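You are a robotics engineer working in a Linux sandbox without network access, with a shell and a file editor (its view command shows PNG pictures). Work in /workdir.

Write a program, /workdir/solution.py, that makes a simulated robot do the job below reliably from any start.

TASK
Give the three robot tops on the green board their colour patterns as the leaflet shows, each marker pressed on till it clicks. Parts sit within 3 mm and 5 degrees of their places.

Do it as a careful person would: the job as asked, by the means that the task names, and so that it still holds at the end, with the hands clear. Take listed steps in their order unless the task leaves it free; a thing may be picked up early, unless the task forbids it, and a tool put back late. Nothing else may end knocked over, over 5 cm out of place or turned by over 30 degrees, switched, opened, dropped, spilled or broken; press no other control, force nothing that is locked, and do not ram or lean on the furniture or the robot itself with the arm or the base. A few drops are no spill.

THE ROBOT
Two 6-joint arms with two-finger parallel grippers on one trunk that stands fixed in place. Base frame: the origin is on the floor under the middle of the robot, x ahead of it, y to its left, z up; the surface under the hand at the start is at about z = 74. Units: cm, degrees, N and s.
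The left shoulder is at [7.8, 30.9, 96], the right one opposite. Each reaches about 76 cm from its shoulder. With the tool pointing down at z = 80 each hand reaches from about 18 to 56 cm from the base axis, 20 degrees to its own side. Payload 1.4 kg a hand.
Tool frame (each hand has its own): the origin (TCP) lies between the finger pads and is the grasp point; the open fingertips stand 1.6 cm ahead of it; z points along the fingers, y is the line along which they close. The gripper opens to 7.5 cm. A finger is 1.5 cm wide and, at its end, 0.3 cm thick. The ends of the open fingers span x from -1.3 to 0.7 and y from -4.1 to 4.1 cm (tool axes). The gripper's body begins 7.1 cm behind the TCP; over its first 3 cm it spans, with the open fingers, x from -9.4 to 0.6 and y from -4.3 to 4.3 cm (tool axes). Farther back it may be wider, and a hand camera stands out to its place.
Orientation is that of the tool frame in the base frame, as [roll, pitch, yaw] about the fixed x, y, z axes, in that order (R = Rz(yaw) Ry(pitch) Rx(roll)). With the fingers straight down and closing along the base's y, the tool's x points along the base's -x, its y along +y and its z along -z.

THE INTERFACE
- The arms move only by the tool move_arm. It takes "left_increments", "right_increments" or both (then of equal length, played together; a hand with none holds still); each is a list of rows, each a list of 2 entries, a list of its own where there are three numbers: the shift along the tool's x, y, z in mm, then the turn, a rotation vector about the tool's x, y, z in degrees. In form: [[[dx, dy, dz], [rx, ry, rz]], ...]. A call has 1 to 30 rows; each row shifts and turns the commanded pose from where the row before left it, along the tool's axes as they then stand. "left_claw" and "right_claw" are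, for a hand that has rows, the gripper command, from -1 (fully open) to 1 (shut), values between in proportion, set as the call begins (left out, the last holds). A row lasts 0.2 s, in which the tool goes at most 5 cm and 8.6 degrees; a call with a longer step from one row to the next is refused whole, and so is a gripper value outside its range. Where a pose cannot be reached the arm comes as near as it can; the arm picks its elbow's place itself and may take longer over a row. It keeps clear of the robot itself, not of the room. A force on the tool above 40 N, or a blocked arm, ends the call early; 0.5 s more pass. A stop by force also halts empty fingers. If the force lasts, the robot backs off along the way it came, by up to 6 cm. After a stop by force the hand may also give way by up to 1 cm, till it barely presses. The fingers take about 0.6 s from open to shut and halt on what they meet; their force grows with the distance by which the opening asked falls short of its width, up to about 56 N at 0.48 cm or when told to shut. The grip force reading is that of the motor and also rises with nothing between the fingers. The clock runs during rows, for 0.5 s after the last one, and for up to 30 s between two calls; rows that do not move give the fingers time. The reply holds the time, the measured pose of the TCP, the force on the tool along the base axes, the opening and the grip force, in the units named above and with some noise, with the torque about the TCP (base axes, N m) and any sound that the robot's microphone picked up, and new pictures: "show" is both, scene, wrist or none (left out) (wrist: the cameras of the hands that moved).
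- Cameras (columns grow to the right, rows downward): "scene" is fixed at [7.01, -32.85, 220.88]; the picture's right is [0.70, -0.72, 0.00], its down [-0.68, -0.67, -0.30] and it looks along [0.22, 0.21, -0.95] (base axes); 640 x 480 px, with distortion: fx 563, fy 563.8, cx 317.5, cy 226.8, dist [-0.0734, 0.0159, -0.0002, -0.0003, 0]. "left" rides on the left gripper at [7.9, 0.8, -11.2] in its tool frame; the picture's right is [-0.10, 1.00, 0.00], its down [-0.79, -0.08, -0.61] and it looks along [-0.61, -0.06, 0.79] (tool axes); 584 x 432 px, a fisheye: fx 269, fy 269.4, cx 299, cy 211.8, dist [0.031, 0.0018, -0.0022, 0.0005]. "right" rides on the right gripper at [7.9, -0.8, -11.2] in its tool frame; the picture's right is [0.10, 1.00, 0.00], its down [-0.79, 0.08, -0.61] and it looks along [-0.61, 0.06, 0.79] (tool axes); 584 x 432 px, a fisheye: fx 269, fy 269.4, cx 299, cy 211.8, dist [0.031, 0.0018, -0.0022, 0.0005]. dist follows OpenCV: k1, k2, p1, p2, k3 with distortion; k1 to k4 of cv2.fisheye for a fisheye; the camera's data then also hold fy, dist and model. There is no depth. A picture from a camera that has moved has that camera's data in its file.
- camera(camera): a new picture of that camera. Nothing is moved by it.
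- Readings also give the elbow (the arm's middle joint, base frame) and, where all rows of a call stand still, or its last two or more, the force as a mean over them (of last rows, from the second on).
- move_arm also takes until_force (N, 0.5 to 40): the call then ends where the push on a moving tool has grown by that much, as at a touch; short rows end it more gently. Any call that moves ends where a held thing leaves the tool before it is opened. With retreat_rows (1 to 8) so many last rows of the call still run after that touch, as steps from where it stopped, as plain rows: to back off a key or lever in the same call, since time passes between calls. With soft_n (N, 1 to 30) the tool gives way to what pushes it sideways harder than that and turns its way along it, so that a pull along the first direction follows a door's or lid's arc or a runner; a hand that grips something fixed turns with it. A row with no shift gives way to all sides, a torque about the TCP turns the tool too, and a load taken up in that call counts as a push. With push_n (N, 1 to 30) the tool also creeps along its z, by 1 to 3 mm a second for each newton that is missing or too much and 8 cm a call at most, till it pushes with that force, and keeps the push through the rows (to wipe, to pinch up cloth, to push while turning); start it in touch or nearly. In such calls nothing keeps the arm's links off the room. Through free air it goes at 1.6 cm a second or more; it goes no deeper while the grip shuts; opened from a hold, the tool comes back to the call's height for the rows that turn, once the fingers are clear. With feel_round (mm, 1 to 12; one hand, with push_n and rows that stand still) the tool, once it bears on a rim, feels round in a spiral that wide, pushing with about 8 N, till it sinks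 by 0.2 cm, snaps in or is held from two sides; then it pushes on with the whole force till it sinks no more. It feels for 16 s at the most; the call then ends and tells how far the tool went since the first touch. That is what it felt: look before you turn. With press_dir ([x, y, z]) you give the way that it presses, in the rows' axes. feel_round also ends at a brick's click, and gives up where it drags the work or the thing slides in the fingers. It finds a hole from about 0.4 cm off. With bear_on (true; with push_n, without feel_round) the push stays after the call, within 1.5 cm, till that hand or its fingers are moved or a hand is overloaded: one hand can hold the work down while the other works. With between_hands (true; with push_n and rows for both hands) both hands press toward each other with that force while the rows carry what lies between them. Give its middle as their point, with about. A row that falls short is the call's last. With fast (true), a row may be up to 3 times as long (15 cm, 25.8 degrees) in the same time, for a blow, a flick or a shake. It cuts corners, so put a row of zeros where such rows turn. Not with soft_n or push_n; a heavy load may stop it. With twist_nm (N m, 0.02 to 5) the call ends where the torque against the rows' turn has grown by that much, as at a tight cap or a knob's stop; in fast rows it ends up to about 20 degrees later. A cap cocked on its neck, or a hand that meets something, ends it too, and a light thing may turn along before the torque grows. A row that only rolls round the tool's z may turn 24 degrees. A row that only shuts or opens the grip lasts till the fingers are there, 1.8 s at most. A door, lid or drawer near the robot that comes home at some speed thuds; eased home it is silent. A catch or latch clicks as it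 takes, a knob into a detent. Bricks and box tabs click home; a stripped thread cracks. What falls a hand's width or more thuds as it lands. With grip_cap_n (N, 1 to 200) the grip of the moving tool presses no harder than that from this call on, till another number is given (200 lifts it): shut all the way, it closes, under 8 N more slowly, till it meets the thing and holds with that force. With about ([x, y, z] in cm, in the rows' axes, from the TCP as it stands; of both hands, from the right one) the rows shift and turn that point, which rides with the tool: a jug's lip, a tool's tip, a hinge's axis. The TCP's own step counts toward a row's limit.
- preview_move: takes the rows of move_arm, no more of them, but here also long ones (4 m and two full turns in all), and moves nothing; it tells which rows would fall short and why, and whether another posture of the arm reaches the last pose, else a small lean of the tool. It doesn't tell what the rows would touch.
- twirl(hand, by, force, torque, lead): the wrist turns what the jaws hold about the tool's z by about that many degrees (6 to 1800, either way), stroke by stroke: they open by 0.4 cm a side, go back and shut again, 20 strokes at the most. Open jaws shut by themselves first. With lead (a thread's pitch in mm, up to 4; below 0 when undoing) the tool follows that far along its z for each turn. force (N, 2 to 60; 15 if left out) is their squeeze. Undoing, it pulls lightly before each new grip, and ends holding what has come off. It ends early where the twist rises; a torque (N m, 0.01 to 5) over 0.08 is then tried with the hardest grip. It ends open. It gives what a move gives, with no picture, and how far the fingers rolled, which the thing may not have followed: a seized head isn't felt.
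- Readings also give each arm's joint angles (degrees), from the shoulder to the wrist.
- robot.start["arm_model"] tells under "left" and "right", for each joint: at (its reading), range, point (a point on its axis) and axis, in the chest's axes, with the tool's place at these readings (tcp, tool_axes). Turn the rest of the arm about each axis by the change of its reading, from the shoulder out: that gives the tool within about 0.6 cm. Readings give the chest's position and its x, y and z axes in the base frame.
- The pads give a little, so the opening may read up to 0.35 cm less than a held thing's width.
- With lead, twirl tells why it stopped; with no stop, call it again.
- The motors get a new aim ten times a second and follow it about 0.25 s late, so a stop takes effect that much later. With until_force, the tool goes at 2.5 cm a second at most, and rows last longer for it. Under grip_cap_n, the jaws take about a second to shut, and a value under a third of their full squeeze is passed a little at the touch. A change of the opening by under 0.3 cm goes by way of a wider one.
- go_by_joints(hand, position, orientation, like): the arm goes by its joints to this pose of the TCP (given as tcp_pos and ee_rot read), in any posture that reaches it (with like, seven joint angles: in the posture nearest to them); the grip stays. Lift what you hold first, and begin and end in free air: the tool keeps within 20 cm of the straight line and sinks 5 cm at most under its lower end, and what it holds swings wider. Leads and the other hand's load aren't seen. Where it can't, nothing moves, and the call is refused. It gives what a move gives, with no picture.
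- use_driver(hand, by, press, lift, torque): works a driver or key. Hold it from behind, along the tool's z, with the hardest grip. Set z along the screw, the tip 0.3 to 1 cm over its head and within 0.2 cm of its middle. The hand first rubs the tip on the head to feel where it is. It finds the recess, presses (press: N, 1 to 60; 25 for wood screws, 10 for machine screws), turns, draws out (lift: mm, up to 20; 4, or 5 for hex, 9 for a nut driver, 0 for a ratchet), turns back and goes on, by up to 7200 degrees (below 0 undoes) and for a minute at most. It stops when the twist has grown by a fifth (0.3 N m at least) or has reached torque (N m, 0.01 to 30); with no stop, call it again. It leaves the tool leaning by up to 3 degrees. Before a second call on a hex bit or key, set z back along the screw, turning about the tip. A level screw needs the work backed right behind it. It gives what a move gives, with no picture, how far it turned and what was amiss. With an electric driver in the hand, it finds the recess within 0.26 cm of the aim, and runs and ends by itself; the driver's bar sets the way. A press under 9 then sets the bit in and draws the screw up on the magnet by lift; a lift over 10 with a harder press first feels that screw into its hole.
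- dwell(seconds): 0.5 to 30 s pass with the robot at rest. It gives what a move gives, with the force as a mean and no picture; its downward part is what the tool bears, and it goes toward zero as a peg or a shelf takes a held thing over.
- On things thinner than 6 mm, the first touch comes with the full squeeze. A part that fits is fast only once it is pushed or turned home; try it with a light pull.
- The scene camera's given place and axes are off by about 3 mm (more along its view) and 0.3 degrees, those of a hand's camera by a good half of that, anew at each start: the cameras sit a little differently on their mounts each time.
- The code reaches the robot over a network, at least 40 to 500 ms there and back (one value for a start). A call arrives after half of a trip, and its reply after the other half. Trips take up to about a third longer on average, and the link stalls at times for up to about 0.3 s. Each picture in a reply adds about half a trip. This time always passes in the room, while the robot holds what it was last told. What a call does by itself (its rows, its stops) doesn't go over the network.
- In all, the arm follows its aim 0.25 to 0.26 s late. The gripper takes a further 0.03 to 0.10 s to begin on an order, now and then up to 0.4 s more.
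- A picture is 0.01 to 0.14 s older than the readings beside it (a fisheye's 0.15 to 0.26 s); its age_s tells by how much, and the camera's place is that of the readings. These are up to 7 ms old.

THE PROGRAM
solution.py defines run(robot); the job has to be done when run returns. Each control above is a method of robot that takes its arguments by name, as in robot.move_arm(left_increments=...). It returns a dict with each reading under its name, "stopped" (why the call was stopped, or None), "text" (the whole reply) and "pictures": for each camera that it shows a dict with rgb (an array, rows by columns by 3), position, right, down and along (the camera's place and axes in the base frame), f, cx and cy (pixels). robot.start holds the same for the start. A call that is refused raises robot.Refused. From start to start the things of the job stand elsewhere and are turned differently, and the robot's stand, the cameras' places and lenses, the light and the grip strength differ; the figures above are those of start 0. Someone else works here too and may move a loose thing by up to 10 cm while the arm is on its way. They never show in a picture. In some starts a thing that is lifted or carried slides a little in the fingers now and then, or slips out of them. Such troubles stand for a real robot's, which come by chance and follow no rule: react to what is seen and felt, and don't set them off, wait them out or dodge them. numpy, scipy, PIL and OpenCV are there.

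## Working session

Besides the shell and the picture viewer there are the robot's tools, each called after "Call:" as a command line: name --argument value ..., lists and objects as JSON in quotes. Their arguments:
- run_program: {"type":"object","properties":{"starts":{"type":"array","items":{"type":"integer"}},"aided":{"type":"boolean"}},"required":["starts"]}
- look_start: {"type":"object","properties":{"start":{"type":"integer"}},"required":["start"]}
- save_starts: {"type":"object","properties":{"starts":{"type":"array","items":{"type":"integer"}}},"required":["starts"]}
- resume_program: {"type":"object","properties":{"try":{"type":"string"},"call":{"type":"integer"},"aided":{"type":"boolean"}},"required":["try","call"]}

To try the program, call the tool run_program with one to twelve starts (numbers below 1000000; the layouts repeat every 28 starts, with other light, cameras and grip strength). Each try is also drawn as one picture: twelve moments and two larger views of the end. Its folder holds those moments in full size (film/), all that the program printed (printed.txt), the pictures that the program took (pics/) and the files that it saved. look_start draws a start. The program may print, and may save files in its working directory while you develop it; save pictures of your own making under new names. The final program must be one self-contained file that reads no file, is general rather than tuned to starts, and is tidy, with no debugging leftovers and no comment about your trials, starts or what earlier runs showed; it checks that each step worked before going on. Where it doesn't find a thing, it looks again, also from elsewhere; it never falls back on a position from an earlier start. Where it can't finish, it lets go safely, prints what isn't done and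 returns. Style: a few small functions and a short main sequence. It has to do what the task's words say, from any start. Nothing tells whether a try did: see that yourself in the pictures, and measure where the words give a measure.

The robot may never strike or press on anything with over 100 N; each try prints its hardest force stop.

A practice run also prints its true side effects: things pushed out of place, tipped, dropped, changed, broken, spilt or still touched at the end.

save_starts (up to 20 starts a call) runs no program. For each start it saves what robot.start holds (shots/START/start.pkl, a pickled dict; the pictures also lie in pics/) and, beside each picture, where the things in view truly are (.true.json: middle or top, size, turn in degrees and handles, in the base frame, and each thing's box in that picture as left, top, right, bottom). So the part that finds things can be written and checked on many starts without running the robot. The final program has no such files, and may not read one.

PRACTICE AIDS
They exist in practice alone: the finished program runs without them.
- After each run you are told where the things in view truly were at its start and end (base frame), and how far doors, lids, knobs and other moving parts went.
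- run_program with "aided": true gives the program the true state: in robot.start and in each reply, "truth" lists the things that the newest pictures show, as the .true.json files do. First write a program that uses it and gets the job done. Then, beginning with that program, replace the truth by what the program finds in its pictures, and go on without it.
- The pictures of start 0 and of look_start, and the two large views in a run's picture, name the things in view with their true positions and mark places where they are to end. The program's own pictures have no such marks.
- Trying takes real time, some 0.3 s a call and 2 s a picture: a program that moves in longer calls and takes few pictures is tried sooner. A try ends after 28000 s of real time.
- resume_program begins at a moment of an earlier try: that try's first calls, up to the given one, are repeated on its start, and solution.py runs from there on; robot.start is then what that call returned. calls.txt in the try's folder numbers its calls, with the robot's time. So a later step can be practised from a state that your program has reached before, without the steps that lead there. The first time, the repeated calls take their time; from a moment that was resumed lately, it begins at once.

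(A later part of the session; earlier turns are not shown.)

```bash
cd /workdir && ls && wc -l src/*.py && cat src/a_geometry.py src/b_vision.py
```

```text
an1.py
an10.py
an11.py
an12.py
an13.py
an14.py
an2.py
an20.py
an21.py
an22.py
an23.py
an24.py
an25.py
an26.py
an27.py
an28.py
an29.py
an3.py
an30.py
an31.py
an32.py
an4.py
an5.py
an6.py
an7.py
an8.py
an9.py
build.sh
core.py
dev.py
dev_old.py
e1.py
e2.py
e3.py
e4.py
e5.py
e6.py
e7.py
e8.py
e9.py
layouts.py
lib0.py
old
picmap.py
pics
plansim.py
plot.py
replay.py
runs
sheet.py
shots
solution.py
src
start0
tmp
tr.py
vis0.py
   98 src/a_geometry.py
  145 src/b_vision.py
  183 src/c_arm.py
  246 src/d_world.py
  109 src/e_plan.py
  176 src/f_work.py
  957 total
"""Press the colour markers onto the three robot tops, as the leaflet shows.

Each wrist picture is matched against the studs and markers, which gives the arm's true
pose. All aiming is done in that measured pose. Units: cm, degrees, N.
"""
from dataclasses import dataclass
from itertools import product

import cv2
import numpy as np
from scipy.ndimage import map_coordinates
from scipy.optimize import least_squares
from scipy.spatial.transform import Rotation

# The leaflet's steps in their order, each as: centre, far left, far right, near left, near right.
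PATTERNS = {
    "left": ("blue", "green", "pink", "pink", "green"),
    "middle": ("yellow", "pink", "green", "green", "green"),
    "right": ("blue", "pink", "pink", "green", "pink"),
}
# Studs in the board's frame (x away from the robot, y to the left), in the same order.
STUDS = np.array([(x, y + top) for top in (18.3, 0.0, -18.3) for x, y in
                  ((0, 0), (5.477, 3.5), (5.477, -3.5), (-3.5, 5.477), (-3.5, -5.477))])
BOARD_HALF = np.array([10.0, 28.0])
RADIUS = {"green": 2.0, "pink": 2.0, "blue": 2.5, "yellow": 2.5}
TABLE_Z = 74.0
LOOSE_Z = TABLE_Z + 0.5      # middle of a marker that lies on the table
STUD_Z = TABLE_Z + 2.22      # middle of a stud
SEATED_Z = TABLE_Z + 2.4     # middle of a marker that is home
PERCHED_Z = TABLE_Z + 3.0    # middle of a marker that stands on the tip of a stud
UP = np.array([0.0, 0.0, 1.0])


# ---------------------------------------------------------------- geometry

def turn(vector):
    """Rotation matrix of a rotation vector in degrees."""
    return cv2.Rodrigues(np.radians(np.asarray(vector, float)))[0]


def pose(position, rotation=np.eye(3)):
    matrix = np.eye(4)
    matrix[:3, :3], matrix[:3, 3] = rotation, position
    return matrix


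def spin(rotation):
    """Rotation vector in degrees of a rotation matrix."""
    return Rotation.from_matrix(rotation[:3, :3]).as_rotvec(degrees=True)


def nudged(matrix, change):
    """A pose after a shift and a turn about its own origin, both in the outer axes."""
    return pose(matrix[:3, 3] + change[:3], turn(change[3:]) @ matrix[:3, :3])


def apply(matrix, points):
    return np.asarray(points) @ matrix[:3, :3].T + matrix[:3, 3]


def unit(vectors):
    return vectors / np.linalg.norm(vectors, axis=-1, keepdims=True)


def attitude(yaw, tilt):
    """Tool axes with a level closing line; the fingers lean by tilt towards the heading yaw."""
    return turn([0, 0, yaw]) @ turn([0, -tilt, 0]) @ np.diag([-1.0, 1.0, -1.0])


def placed(axes, point, target):
    """The tool pose that brings a point of the tool to the target."""
    return pose(target - axes @ point, axes)


def forward(joints, base):
    """Tool pose at the joint angles: waist, shoulder, elbow, wrist pitch, swing and roll."""
    waist, shoulder, elbow, pitch, swing, roll = joints
    return (pose(base, turn([0, 0, waist])) @ pose([2, 0, 0], turn([0, shoulder, 0]))
            @ pose([0, 0, 26.4], turn([0, elbow - 90, 0])) @ pose([24.5, 0, 6], turn([0, pitch, 0]))
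            @ pose([7.4, 0, 0], turn([0, 0, swing - 90]) @ turn([roll, 0, 0]))
            @ pose([16.63, 0, -4.4], turn([0, 90, 0])))


def inverse(tool, base):
    """Joint angles for a tool pose; beyond its reach the arm is stretched towards it."""
    wrist = apply(tool, [-4.4, 0, -16.63]) - base
    waist = np.degrees(np.arctan2(wrist[1], wrist[0]))
    wrist, x, z = np.array([wrist, tool[:3, 0], tool[:3, 2]]) @ turn([0, 0, waist])
    dip = np.arctan2(-z[2], z[0])
    out, high = wrist[0] - 2 - 7.4 * np.cos(dip), wrist[2] + 7.4 * np.sin(dip)
    upper, fore = 26.4, np.hypot(24.5, 6)
    span = np.clip(np.hypot(out, high), 2.0, upper + fore - 0.02)
    shoulder = np.arctan2(out, high) - np.arccos((span**2 + upper**2 - fore**2) / (2 * span * upper))
    elbow = np.arccos((span**2 - upper**2 - fore**2) / (2 * upper * fore)) + np.arctan2(6, 24.5)
    unrolled = np.array([-np.sin(dip), 0, -np.cos(dip)])
    roll = np.arctan2(np.cross(unrolled, x) @ z, unrolled @ x)
    rest = [shoulder, elbow, dip + np.pi / 2 - shoulder - elbow, np.arccos(np.clip(-z[1], -1, 1)), roll]
    return np.r_[waist, np.degrees(rest)]


# ---------------------------------------------------------------- pictures

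HUES = {"green": (100, 150, 0.0), "pink": (310, 350, 0.58),
        "blue": (212, 245, 0.52), "yellow": (34, 65, 0.85)}       # hue range, least saturation
CONTRAST = {"green": (-1, 1, -1), "pink": (1, -1.6, 1), "blue": (-0.5, -0.5, 1), "yellow": (0.3, 0.7, -1.3)}


@dataclass
class Sighting:
    """A stud or a marker in the camera's frame; the distance is judged from its size."""
    kind: str
    ray: np.ndarray
    distance: float
    pixels: float        # apparent radius

    @property
    def error(self):
        return self.distance * (0.008 + 0.35 / self.pixels)


class Picture:
    """A fisheye picture of a wrist camera and what is found in it."""

    def __init__(self, data):
        self.rgb = data["rgb"].astype(np.float32)
        self.focal = np.array([data["f"], data["fy"]])
        self.middle = np.array([data["cx"], data["cy"]])
        self.lens = [*data["dist"][::-1], 1.0]
        axes = np.c_[data["right"], data["down"], data["along"]]
        self.pose = pose(data["position"], Rotation.from_matrix(axes).as_matrix())
        self.outlines = {colour: self._outlines(colour, mask) for colour, mask in self._masks().items()}

    def rays(self, pixels):
        flat = (np.reshape(pixels, (-1, 2)) - self.middle) / self.focal
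        bent = angle = np.maximum(np.linalg.norm(flat, axis=1), 1e-9)
        for _ in range(6):
            angle = bent / np.polyval(self.lens, angle**2)
        return np.c_[flat * (np.sin(angle) / bent)[:, None], np.cos(angle)]

    def project(self, points):
        off = np.maximum(np.hypot(points[:, 0], points[:, 1]), 1e-9)
        angle = np.arctan2(off, points[:, 2])
        return points[:, :2] * (angle * np.polyval(self.lens, angle**2) / off)[:, None] * self.focal + self.middle

    def _masks(self):
        smooth = cv2.GaussianBlur(self.rgb, (0, 0), 0.8)
        hue, saturation, value = cv2.split(cv2.cvtColor(smooth, cv2.COLOR_RGB2HSV))
        masks = {colour: (hue > low) & (hue < high) & (saturation > least) & (value > 28)
                 for colour, (low, high, least) in HUES.items()}
        masks["green"] &= smooth[..., 1] > 1.68 * (smooth[..., 0] + smooth[..., 2]) + 1   # purer than the board
        return {colour: cv2.morphologyEx(mask.astype(np.uint8), cv2.MORPH_OPEN, np.ones((3, 3)))
                for colour, mask in masks.items()}

    def _outlines(self, colour, mask):
        """Rays through the sub-pixel edge of each patch of a colour."""
        score = cv2.GaussianBlur(self.rgb @ np.float32(CONTRAST[colour]), (0, 0), 0.6)
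        steps, found = np.arange(-3, 4.01, 0.25), []
        for contour in cv2.findContours(mask, cv2.RETR_EXTERNAL, cv2.CHAIN_APPROX_NONE)[0]:
            if cv2.contourArea(contour) < 30:
                continue
            points = contour[:, 0].astype(float)
            along = np.roll(points, -2, 0) - np.roll(points, 2, 0)
            normal = unit(np.c_[-along[:, 1], along[:, 0]] + 1e-6)
            probe = points[:, None] + steps[:, None] * normal[:, None]
            profile = map_coordinates(score, [probe[..., 1], probe[..., 0]], order=1, mode="nearest")
            drop = profile[:, :-4] - profile[:, 4:]
            weight = np.clip(drop - 0.5 * drop.max(1, keepdims=True), 0, None) + 1e-6
            edge = points + normal * (weight @ steps[2:-2] / weight.sum(1) + 0.2)[:, None]
            keep = (points > 2).all(1) & (points < np.array(mask.shape[::-1]) - 3).all(1) & (drop.max(1) > 4)
            if keep.sum() >= max(16, 0.5 * len(keep)):
                found.append(self.rays(edge[keep]))
        return found

    def miss(self, rays, centre, normal, radius, either_rim=True):
        """Pixels by which rays pass outside a marker's silhouette, or its upper rim if that is nearer."""
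        sink = np.minimum(rays @ normal, -0.03)
        flat, middle = rays - np.outer(rays @ normal, normal), centre - (centre @ normal) * normal
        top, bottom = (centre @ normal + 0.5) / sink, (centre @ normal - 0.5) / sink

        def gap(reach):
            aside = flat * reach[:, None] - middle
            size = np.maximum(np.linalg.norm(aside, axis=1), 1e-9)
            slant = np.hypot(1, (aside * rays).sum(1) / size / sink)
            return self.focal[0] * (size - radius) / slant / np.abs(reach)

        outer = gap(np.clip(flat @ middle / np.maximum((flat**2).sum(1), 1e-9), top, bottom))
        upper = gap(top) if either_rim else outer
        return np.where(np.abs(outer) < np.abs(upper), outer, upper)

    def markers(self, normal):
        """The patches that have the shape of a marker whose axis is normal."""
        found = []
        for colour, outlines in self.outlines.items():
            for rays in outlines:
                radius, ray = RADIUS[colour], unit(rays.mean(0))
                centre = ray * radius / np.sin(np.percentile(np.arccos(np.clip(rays @ ray, -1, 1)), 92))
                if ray @ normal > -0.06 or np.linalg.norm(centre) > 75:
                    continue
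                for either_rim, loss in ((False, "soft_l1"), (True, "cauchy")):
                    fit = least_squares(lambda c: self.miss(rays, c, normal, radius, either_rim), centre,
                                        loss=loss, f_scale=0.5, max_nfev=12)
                    centre = fit.x
                distance = np.linalg.norm(centre)
                pixels, on_edge = self.focal[0] * radius / distance, np.abs(fit.fun) < 1.0
                if on_edge.mean() > 0.62 and on_edge.sum() > 2.6 * pixels:
                    found.append(Sighting(colour, centre / distance, distance, pixels))
        return found

    def track(self, colour, centre, normal, axis):
        """Centre of a marker near the given one and its turn about axis; None if it isn't there."""
        radius, rays = RADIUS[colour], np.vstack([np.zeros((0, 3))] + self.outlines[colour])
        rays = rays[rays @ unit(centre) > np.cos(1.7 * radius / np.linalg.norm(centre))]
        if len(rays) < 60:
            return None
        x = np.r_[centre, 0.0]
        for either_rim, loss in ((False, "soft_l1"), (True, "cauchy")):
            fit = least_squares(lambda x: self.miss(rays, x[:3], turn(x[3] * axis) @ normal, radius, either_rim), x,
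                                loss=loss, f_scale=0.5, x_scale=[1, 1, 1, 20], max_nfev=25)
            x = fit.x
        return (x[:3], x[3]) if (np.abs(fit.fun) < 1.0).sum() > 90 else None

    def studs(self):
        """Small white spots on black."""
        grey, least, most = self.rgb.mean(2), self.rgb.min(2), self.rgb.max(2)
        ground = cv2.morphologyEx(cv2.GaussianBlur(grey, (0, 0), 1), cv2.MORPH_OPEN, np.ones((37, 37)))
        white = (least > 1.6 * ground + 22) & (least > 0.55 * most)
        _, labels, stats, _ = cv2.connectedComponentsWithStats(white.astype(np.uint8))
        found = []
        for label, (x, y, w, h, area) in enumerate(stats):
            inside = min(x, y, grey.shape[1] - x - w, grey.shape[0] - y - h) >= 5
            if not (inside and 5 <= area <= 900 and area > 0.5 * w * h and max(w, h) < 1.9 * min(w, h)):
                continue
            window = np.s_[y - 5:y + h + 5, x - 5:x + w + 5]
            away = cv2.distanceTransform((labels[window] != label).astype(np.uint8), cv2.DIST_L2, 3)
            ring, patch = (away > 2.5) & (away < 4.5), grey[window]
            top, base = np.percentile(patch[away == 0], 80), np.median(patch[ring])
            if base > 0.33 * top or np.percentile(most[window][ring], 70) > 0.55 * top:
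                continue
            weight = np.clip(2.5 * (patch - base) / (top - base) - 0.4, 0, 1) * (away < 2.5)
            centre = (np.mgrid[window][::-1] * weight).sum((1, 2)) / weight.sum()
            pixels = np.sqrt(weight.sum() / np.pi)
            found.append(Sighting("stud", self.rays(centre)[0], self.focal[0] * 0.57 / pixels, pixels))
        return found
```

```bash
cd /workdir && cat src/c_arm.py src/d_world.py
```

```text
# ---------------------------------------------------------------- the arm

LOW = np.array([-140.0, -85.0, 18.0, -83.0, 7.0, -112.0])       # usable joint ranges
HIGH = np.array([140.0, 112.0, 170.0, 83.0, 173.0, 112.0])
LAG = np.array([0.28, 0.55, 0.85, 0.8, 0.5, 0.5])               # by which friction holds a joint back
LAG_PER_CM = np.array([0, 0.016, 0, 0, 0, 0])                   # and more with the arm's reach
GIVE = np.array([0.3, 0.3, 0.3, 0.6, 0.6, 0.6])                 # scale from a joint's load to its yield
RUN_UP = np.array([-1.0, 0, 2.0, 0, 0, 1.5])                    # of waist, elbow and roll; the rest follows
RUN_UP_HEIGHT = 2.5
EASE = (1, 1, 0.66, 0.38, 0.18, 0.06, 0)
CARRY_Z = TABLE_Z + 8.0
STILL = [[0.0, 0.0, 0.0], [0.0, 0.0, 0.0]]


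class Setback(Exception):
    """A step did not work; it is to be planned anew."""


@dataclass
class Held:
    """The marker between the fingers, in the tool's frame."""
    colour: str
    centre: np.ndarray
    normal: np.ndarray

    @property
    def tilt(self):
        """The tilt of the tool at which the marker is level."""
        return np.degrees(np.arctan2(-self.normal[0], -self.normal[2]))


class Arm:
    """One arm, steered by its joints. Its true pose differs from its readings by an error (a shift
    of the whole arm and a turn of the three wrist joints) that the pictures tell."""

    def __init__(self, robot, name):
        self.robot, self.name, self.other = robot, name, None
        self.side = 1 if name == "left" else -1
        self.base = np.array([6.0, 30.0 * self.side, 96.0])
        self.error = self.trusted = np.zeros(6)
        self.fix = 0                                 # how many landmarks the newest picture matched
        self.scale = dict.fromkeys(RADIUS, 0.99)     # true distance of a marker over that judged by its size
        self.limit = 44.0                            # it swings round no farther ahead than this
        self.held, self.clicked, self.parked = None, False, False
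        self.take(robot.start)
        self.command = self.reading
        self.mount = np.linalg.inv(self.reading) @ self.picture().pose

    def take(self, reply):
        self.reply = reply
        axes = Rotation.from_euler("xyz", reply[self.name + "_ee_rot"], degrees=True).as_matrix()
        self.reading = pose(reply[self.name + "_tcp_pos"], axes)
        self.joints = inverse(self.reading, self.base)
        self.width = reply[self.name + "_gripper_width"]
        self.clicked |= any(sound in str(reply.get("heard")) for sound in ("snap", "click"))

    def picture(self):
        return Picture(self.reply["pictures"][self.name])

    def tool_at(self, joints, error):
        return forward(joints + np.r_[0, 0, 0, error[3:]], self.base + error[:3])

    def joints_for(self, tool):
        return inverse(tool, self.base + self.error[:3]) - np.r_[0, 0, 0, self.error[3:]]

    @property
    def tool(self):
        return self.tool_at(self.joints, self.error)

    @property
    def camera(self):
        return self.tool @ self.mount

    def levers(self, joints, point):
        """How a point of the tool moves for a degree of each joint."""
        places = np.array([apply(self.tool_at(joints + step, self.error), point) for step in 0.1 * np.eye(7, 6)])
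        return 10 * (places[:6] - places[6]).T

    def play(self, path, opening=None, rest=0, look=False):
        """Command a list of joint angles, a row for each (more where the step is too long)."""
        rows, options, self.parked = [], {}, False
        for joints in path:
            goal, parts = forward(np.clip(joints, LOW - 3, HIGH + 4), self.base), 2
            while parts > 1:
                step = np.linalg.inv(self.command) @ goal
                parts = int(max(np.linalg.norm(step[:3, 3]) / 4.8, np.linalg.norm(spin(step)) / 8.3)) + 1
                shift, rotation = np.round(10 * step[:3, 3] / parts, 1), np.round(spin(step) / parts, 2)
                rows.append([shift.tolist(), rotation.tolist()])
                self.command = self.command @ pose(shift / 10, turn(rotation))
        rows += [STILL] * max(rest, 3 * look)
        if opening is not None:
            options[self.name + "_claw"] = float(np.clip(1 - opening / 3.75, -1, 1))
        for first in range(0, len(rows), 30):
            if look and first + 30 >= len(rows):
                options["show"] = "wrist"
            self.take(self.robot.move_arm(**{self.name + "_increments": rows[first:first + 30]}, **options))
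            if self.reply["stopped"]:
                self.other.take(self.reply)
                self.command, self.other.command = self.reading, self.other.reading
                raise Setback(self.reply["stopped"])
            if "out of reach" in self.reply["text"]:
                self.command = self.reading
                raise Setback(f"the {self.name} arm fell short")

    def follow(self, aims, push=0.0, **options):
        """Go through joint angles, leading each joint by its lag; push is a force straight down."""
        lag = LAG + LAG_PER_CM * np.hypot(*(self.reading[:3, 3] - self.base)[:2])
        lead = 0.6 * np.clip(inverse(self.command, self.base) - self.joints, -lag, lag)
        load = -push * GIVE * self.levers(self.joints, np.zeros(3))[2]
        path = []
        for before, aim in zip([self.joints, *aims], aims):
            lead = np.where(np.abs(aim - before) > 0.03, np.sign(aim - before) * lag, lead)
            path.append(aim + lead + load)
        self.play(path, **options)

    def approach(self, axes, point, target, free=True, **options):
        """Bring a point of the tool straight down to the target. From rest the joints only move in
        jerks, so all of them take a run-up. In free air, what is missed corrects the command."""
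        aim, run_up = self.joints_for(placed(axes, point, target)), RUN_UP.copy()
        levers = self.levers(aim, point)
        run_up[[1, 3, 4]] = np.linalg.solve(levers[:, [1, 3, 4]], RUN_UP_HEIGHT * UP - levers @ RUN_UP)
        self.follow([aim + part * run_up for part in EASE], rest=2, **options)
        goal = self.tool_at(aim, self.error)
        miss = apply(self.tool, point) - apply(goal, point)
        if free:
            self.command = nudged(self.command, np.r_[0.6 * miss, 0.2 * spin(self.tool @ np.linalg.inv(goal))])
        return miss

    def steady(self, axes, point, target, within):
        """Approach a target in free air until it is met closely enough."""
        for _ in range(4):
            if (np.abs(self.approach(axes, point, target)) < within).all():
                break

    def rise(self, height, **options):
        self.follow([self.joints_for(pose(part * height * UP) @ self.tool) for part in (0.2, 0.5, 0.8, 1)], **options)

    def polar(self, tool):
        """A pose as bearing and distance from the shoulder, height, heading and tilt."""
        x, y = tool[:2, 3] - self.base[:2]
        yaw = np.degrees(np.arctan2(-tool[0, 1], tool[1, 1]))
        bearing = np.degrees(np.arctan2(y, x))
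        tilt = np.degrees(np.arctan2(-tool[2, 0], -tool[2, 2]))
        return np.array([bearing, np.hypot(x, y), tool[2, 3], (yaw - bearing + 180) % 360 - 180, tilt])

    def travel(self, goal, **options):
        """Rise, draw clear of leaflet and stand, swing round, reach out and come down to a true tool pose."""
        self.error = self.trusted
        start, end = self.polar(self.tool), self.polar(goal)
        corners = np.array([start] * 3 + [end] * 3)
        corners[1:5, 2] = np.maximum(corners[1:5, 2], CARRY_Z)
        if abs(end[0] - start[0]) > 3:
            nearest_ahead = np.radians(np.clip(0, *sorted((start[0], end[0]))))
            corners[2:4, 1] = np.clip(corners[2:4, 1], 25, (self.limit - self.base[0]) / np.cos(nearest_ahead))
        aims = []
        for a, b in zip(corners, corners[1:]):
            change = np.abs(b - a)
            count = np.ceil(max(np.radians(change[0]) * max(a[1], b[1]) / 3.2, change[1] / 3.2, change[2] / 2.0,
                                (change[0] + change[3]) / 7.5, change[4] / 5))
            for bearing, distance, z, heading, tilt in np.linspace(a, b, int(count) + 1)[1:]:
                x, y, _ = self.base + turn([0, 0, bearing]) @ [distance, 0, 0]
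                aims.append(self.joints_for(pose([x, y, z], attitude(bearing + heading, tilt))))
        self.follow(aims, **options)

    def watch_held(self, picture):
        """Measure the held marker anew, since it may have slid or turned in the fingers."""
        held, to_camera = self.held, np.linalg.inv(self.mount)
        scale = self.scale[held.colour]
        fit = picture.track(held.colour, apply(to_camera, held.centre) / scale, to_camera[:3, :3] @ held.normal,
                            to_camera[:3, 1])
        if fit:
            held.centre = apply(self.mount, fit[0] * scale)
            if abs(fit[1]) > 4.5:
                held.normal = turn([0, fit[1], 0]) @ held.normal

    def held_rests_at(self, z, trust):
        """The held marker's height is known, which tells how far it is from the camera."""
        eye, centre = self.camera[:3, 3], apply(self.tool, self.held.centre)
        ratio = 1 + trust * np.clip((z - eye[2]) / (centre[2] - eye[2]) - 1, -0.03, 0.03)
        self.scale[self.held.colour] = np.clip(self.scale[self.held.colour] * ratio, 0.96, 1.025)
        self.held.centre = apply(np.linalg.inv(self.tool), eye + ratio * (centre - eye))


# ---------------------------------------------------------------- the map of the table

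# Places to look from (x, y, z, yaw, tilt), for the left arm.
BOARD_STATIONS = ((35, 6, 100, -12, 12), (38, 16, 97, -28, 16), (30, 0, 100, 0, 5),
                  (41, 4, 98, 5, 15), (30, 14, 102, 10, 0), (36, -6, 100, -25, 10))
SEARCH_STATIONS = ((28, 12, 97, -10, -5), (42, 12, 95, -10, 18), (45, 36, 96, 0, 26), (29, 42, 99, 10, 0))
CHANCE = np.random.default_rng(0)


@dataclass(eq=False)
class Marker:
    colour: str
    centre: np.ndarray
    error: float         # how well its place is known
    spurned: int = 0     # how often no grip was found for it


@dataclass(eq=False)
class Slot:
    name: str
    colour: str
    stud: np.ndarray
    filled: bool = False

    @property
    def seat(self):
        return np.array([*self.stud[:2], SEATED_Z])


def on_plane(camera, rays, z):
    """Where rays of a camera meet the level plane at height z."""
    rays = rays @ camera[:3, :3].T
    return camera[:3, 3] + rays * ((z - camera[2, 3]) / np.minimum(rays[..., 2], -1e-3))[..., None]


def camera_over_board(picture):
    """The camera's pose in the board's frame, if the picture shows the studs of all three tops."""
    rays = np.array([stud.ray for stud in picture.studs()]).reshape(-1, 3)
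    seen, model = on_plane(picture.pose, rays, STUD_Z)[:, :2] @ [1, 1j], STUDS @ [1, 1j]
    guesses = []
    for a, b, k in product(seen, seen, range(10)):
        scale = (a - b) / (model[k] - model[k + 5])
        if abs(scale - 1) < 0.5:
            gaps = np.abs(seen[:, None] - (a + scale * (model - model[k]))).min(0)
            guesses.append((np.minimum(gaps, 2.0).sum(), a - scale * model[k], scale))
    if not guesses:
        return None
    _, middle, scale = min(guesses, key=lambda guess: guess[0])
    camera = np.linalg.inv(pose([middle.real, middle.imag, 0], turn([0, 0, np.angle(scale, deg=True)]))) @ picture.pose
    gaps = np.abs(seen[:, None] - (middle + scale * model))
    points = np.c_[STUDS, np.full(len(STUDS), STUD_Z)]
    for gate in (2.0, 1.0, 0.4):
        near = gaps.min(0) < gate
        if near.sum() < 8:
            return None
        matched, start = rays[gaps.argmin(0)[near]], camera
        fit = least_squares(lambda x: 270 * (unit(apply(np.linalg.inv(nudged(start, x)), points[near])) - matched).ravel(),
                            np.zeros(6), loss="soft_l1")
        camera = nudged(start, fit.x)
        gaps = np.linalg.norm(on_plane(camera, rays, STUD_Z)[:, None] - points, axis=2)
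    return camera if (gaps.min(0) < 0.4).sum() >= 12 else None


def calibrate(views):
    """The board's pose and the arms' errors that agree with all (arm, joints, camera) views."""
    arms = list({arm.name: arm for arm, _, _ in views}.values())

    def board(x):
        return pose([x[0], x[1], 0], turn([0, 0, x[2]]))

    def misfit(x):
        errors = [x[3:] / 4]
        for arm, joints, camera in views:
            tool = arm.tool_at(joints, x[3:].reshape(-1, 6)[arms.index(arm)])
            gap = np.linalg.inv(tool @ arm.mount) @ board(x) @ camera
            errors += [gap[:3, 3] / 0.3, spin(gap) / 0.5, (tool - forward(joints, arm.base))[:3, 3] / 1.0]
        return np.concatenate(errors)

    x = least_squares(misfit, np.r_[45.0, np.zeros(2 + 6 * len(arms))]).x
    for arm, error in zip(arms, x[3:].reshape(-1, 6)):
        arm.error = arm.trusted = error
    return board(x)


class Table:
    """Where the studs and the loose markers are."""

    def __init__(self, board, arms):
        self.board, self.arms, self.loose = board, arms, []
        places = ("centre", "far left", "far right", "near left", "near right")
        wanted = [(f"{place} of the {top} top", colour)
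                  for top, colours in PATTERNS.items() for place, colour in zip(places, colours)]
        self.slots = [Slot(name, colour, apply(board, [*stud, STUD_Z])) for (name, colour), stud in zip(wanted, STUDS)]

    def off_board(self, points):
        """Level distance of points from the board; below zero over it."""
        over = np.abs(apply(np.linalg.inv(self.board), points)[..., :2]) - BOARD_HALF
        return np.where(over.max(-1) > 0, np.linalg.norm(np.maximum(over, 0), axis=-1), over.max(-1))

    def landmarks(self):
        marks = [(slot.colour, slot.seat, 0.05) if slot.filled else ("stud", slot.stud, 0.02) for slot in self.slots]
        marks += [(marker.colour, marker.centre, marker.error) for marker in self.loose]
        return [np.array(column) for column in zip(*marks)]

    def locate(self, arm, picture, sightings):
        """Correct the arm's error so that the sightings fall on the landmarks; tells how many do."""
        kinds, points, blurs = self.landmarks()
        if not sightings:
            return 0
        rays = np.array([s.ray for s in sightings])
        distances, doubts = np.array([(s.distance, s.error / s.distance) for s in sightings]).T
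        is_stud = np.array([s.kind == "stud" for s in sightings])
        alike = np.array([s.kind for s in sightings])[:, None] == kinds
        error = arm.error

        def seen_from(error):
            return apply(np.linalg.inv(arm.tool_at(arm.joints, error) @ arm.mount), points)

        for gate in (3.0, 1.6, 0.7):
            local = seen_from(error)
            reach = np.linalg.norm(local, axis=1)
            gaps = np.linalg.norm(rays[:, None] * reach[:, None] - local, axis=2)
            gaps[~alike | (np.abs(np.log(distances[:, None] / reach)) > np.where(is_stud, 0.4, 0.2)[:, None])] = 99
            mark = gaps.argmin(1)
            use = (gaps.min(1) < gate + blurs[mark]) & (gaps.argmin(0)[mark] == np.arange(len(mark)))
            if not use.any():
                return 0
            mark = mark[use]
            spread = np.hypot(np.where(is_stud[use], 0.3, 0.5) / picture.focal[0], blurs[mark] / reach[mark])
            depth = np.where(is_stud[use], 99, doubts[use])

            def misfit(x):
                local = seen_from(x)[mark]
                fits = np.r_[((unit(local) - rays[use]) / spread[:, None]).ravel(),
                             np.log(np.linalg.norm(local, axis=1) / distances[use]) / depth]
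                return np.r_[fits / (1 + (fits / 2)**2)**0.25, (x - arm.error) / 0.45]

            error = least_squares(misfit, error, max_nfev=10).x
        arm.error = error
        return int(use.sum())

    def lying(self, camera, sighting, fix):
        """The loose marker that a sighting stands for; None if no marker can lie there."""
        eye, ray = camera[:3, 3], camera[:3, :3] @ sighting.ray
        reach = (LOOSE_Z - eye[2]) / min(ray[2], -1e-3)
        errors = np.array([(0.002 + 0.012 / max(fix, 0.5)**0.5) * reach / abs(ray[2]), sighting.error])
        on_table = abs(sighting.distance - reach) < max(2 * np.hypot(*errors), 3 * sighting.error)
        if on_table and self.off_board(eye + reach * ray) > 1.0:
            centre = eye + ray * np.average([reach, sighting.distance], weights=errors**-2)
            in_reach = np.hypot(centre[0] - 6, abs(centre[1]) - 30) < 75
            return Marker(sighting.kind, centre, (errors**-2).sum()**-0.5) if in_reach else None
        centre = eye + sighting.distance * ray
        seated = any(slot.filled and np.linalg.norm(slot.seat - centre) < 2 + 2 * sighting.error for slot in self.slots)
        on_board = self.off_board(centre) < 2.5 and abs(centre[2] - SEATED_Z) < 1.5 + sighting.error
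        return Marker(sighting.kind, centre, sighting.error) if on_board and not seated else None

    def note(self, camera, sightings, fix):
        """Update the loose markers from a located picture; returns those that it shows."""
        shown, strays = [], []
        for fresh in filter(None, (self.lying(camera, sighting, fix) for sighting in sightings)):
            known = self.nearest(fresh, self.loose)
            gap = np.linalg.norm(known.centre - fresh.centre) if known else np.inf
            if known and gap < max(3.0, 2 * (known.error + fresh.error)):
                if fresh.error < max(1.5 * known.error, 0.35) or gap > 3 * fresh.error:
                    known.centre, known.error = fresh.centre, fresh.error
                shown.append(known)
            elif fresh.error < 2.0:
                strays.append(fresh)
        for fresh in sorted(strays, key=lambda marker: marker.error):
            moved = self.nearest(fresh, [marker for marker in self.loose if marker not in shown])
            if self.missing(fresh.colour) > 0:
                self.loose.append(fresh)
                shown.append(fresh)
            elif moved and np.linalg.norm(moved.centre - fresh.centre) < 12:
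                moved.centre, moved.error = fresh.centre, fresh.error
                shown.append(moved)
        return shown

    @staticmethod
    def nearest(marker, others):
        alike = [other for other in others if other.colour == marker.colour]
        return min(alike, key=lambda other: np.linalg.norm(other.centre - marker.centre), default=None)

    def missing(self, colour):
        """How many markers of a colour are not accounted for."""
        held = [arm.held for arm in self.arms if arm.held]
        return (sum(slot.colour == colour and not slot.filled for slot in self.slots)
                - sum(marker.colour == colour for marker in self.loose + held))

    def observe(self, arm):
        """Take in the arm's newest picture; returns the loose markers that it shows."""
        picture = arm.picture()
        markers = picture.markers(arm.camera[2, :3])
        if arm.held:
            arm.watch_held(picture)
            markers = [s for s in markers if np.linalg.norm(apply(arm.mount, s.ray * s.distance) - arm.held.centre) > 2.5]
        arm.fix = self.locate(arm, picture, markers + picture.studs())
        if arm.fix >= 8:
            arm.trusted = arm.error
        return self.note(arm.camera, markers, arm.fix)


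def station(arm, x, y, z, yaw, tilt):
    """A tool pose given for the left arm, mirrored for the right one."""
    return pose([x, y * arm.side, z], attitude(yaw * arm.side, tilt))


def park(arm):
    if not arm.parked:
        arm.travel(station(arm, 27, 46, 99, 38, 0))
        arm.parked = True


def find_board(arms):
    """Let each arm look at the board until it has seen all of it twice."""
    views = []
    for arm in arms:
        park(arm.other)
        for place in BOARD_STATIONS:
            arm.travel(station(arm, *place), opening=0.5, look=True)
            picture = arm.picture()
            camera = camera_over_board(picture)
            if camera is not None:
                views.append((arm, arm.joints, camera, picture))
            if sum(view[0] is arm for view in views) == 2:
                break
    if not views:
        raise Setback("the board was not found")
    table = Table(calibrate([view[:3] for view in views]), arms)
    for arm in arms:
        arm.limit = table.board[0, 3] + 8
    for _, _, camera, picture in views:
        table.note(table.board @ camera, picture.markers(camera[2, :3]), 15)
    return table


def search(table):
    """Look over the table from changing places until all markers are accounted for."""
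    for arm, place in product(table.arms[::-1], SEARCH_STATIONS):
        if not any(table.missing(colour) > 0 for colour in RADIUS):
            return
        park(arm.other)
        arm.travel(station(arm, *(place + CHANCE.uniform(-1, 1, 5) * [3, 4, 2, 12, 4])), opening=0.5, look=True)
        table.observe(arm)
```

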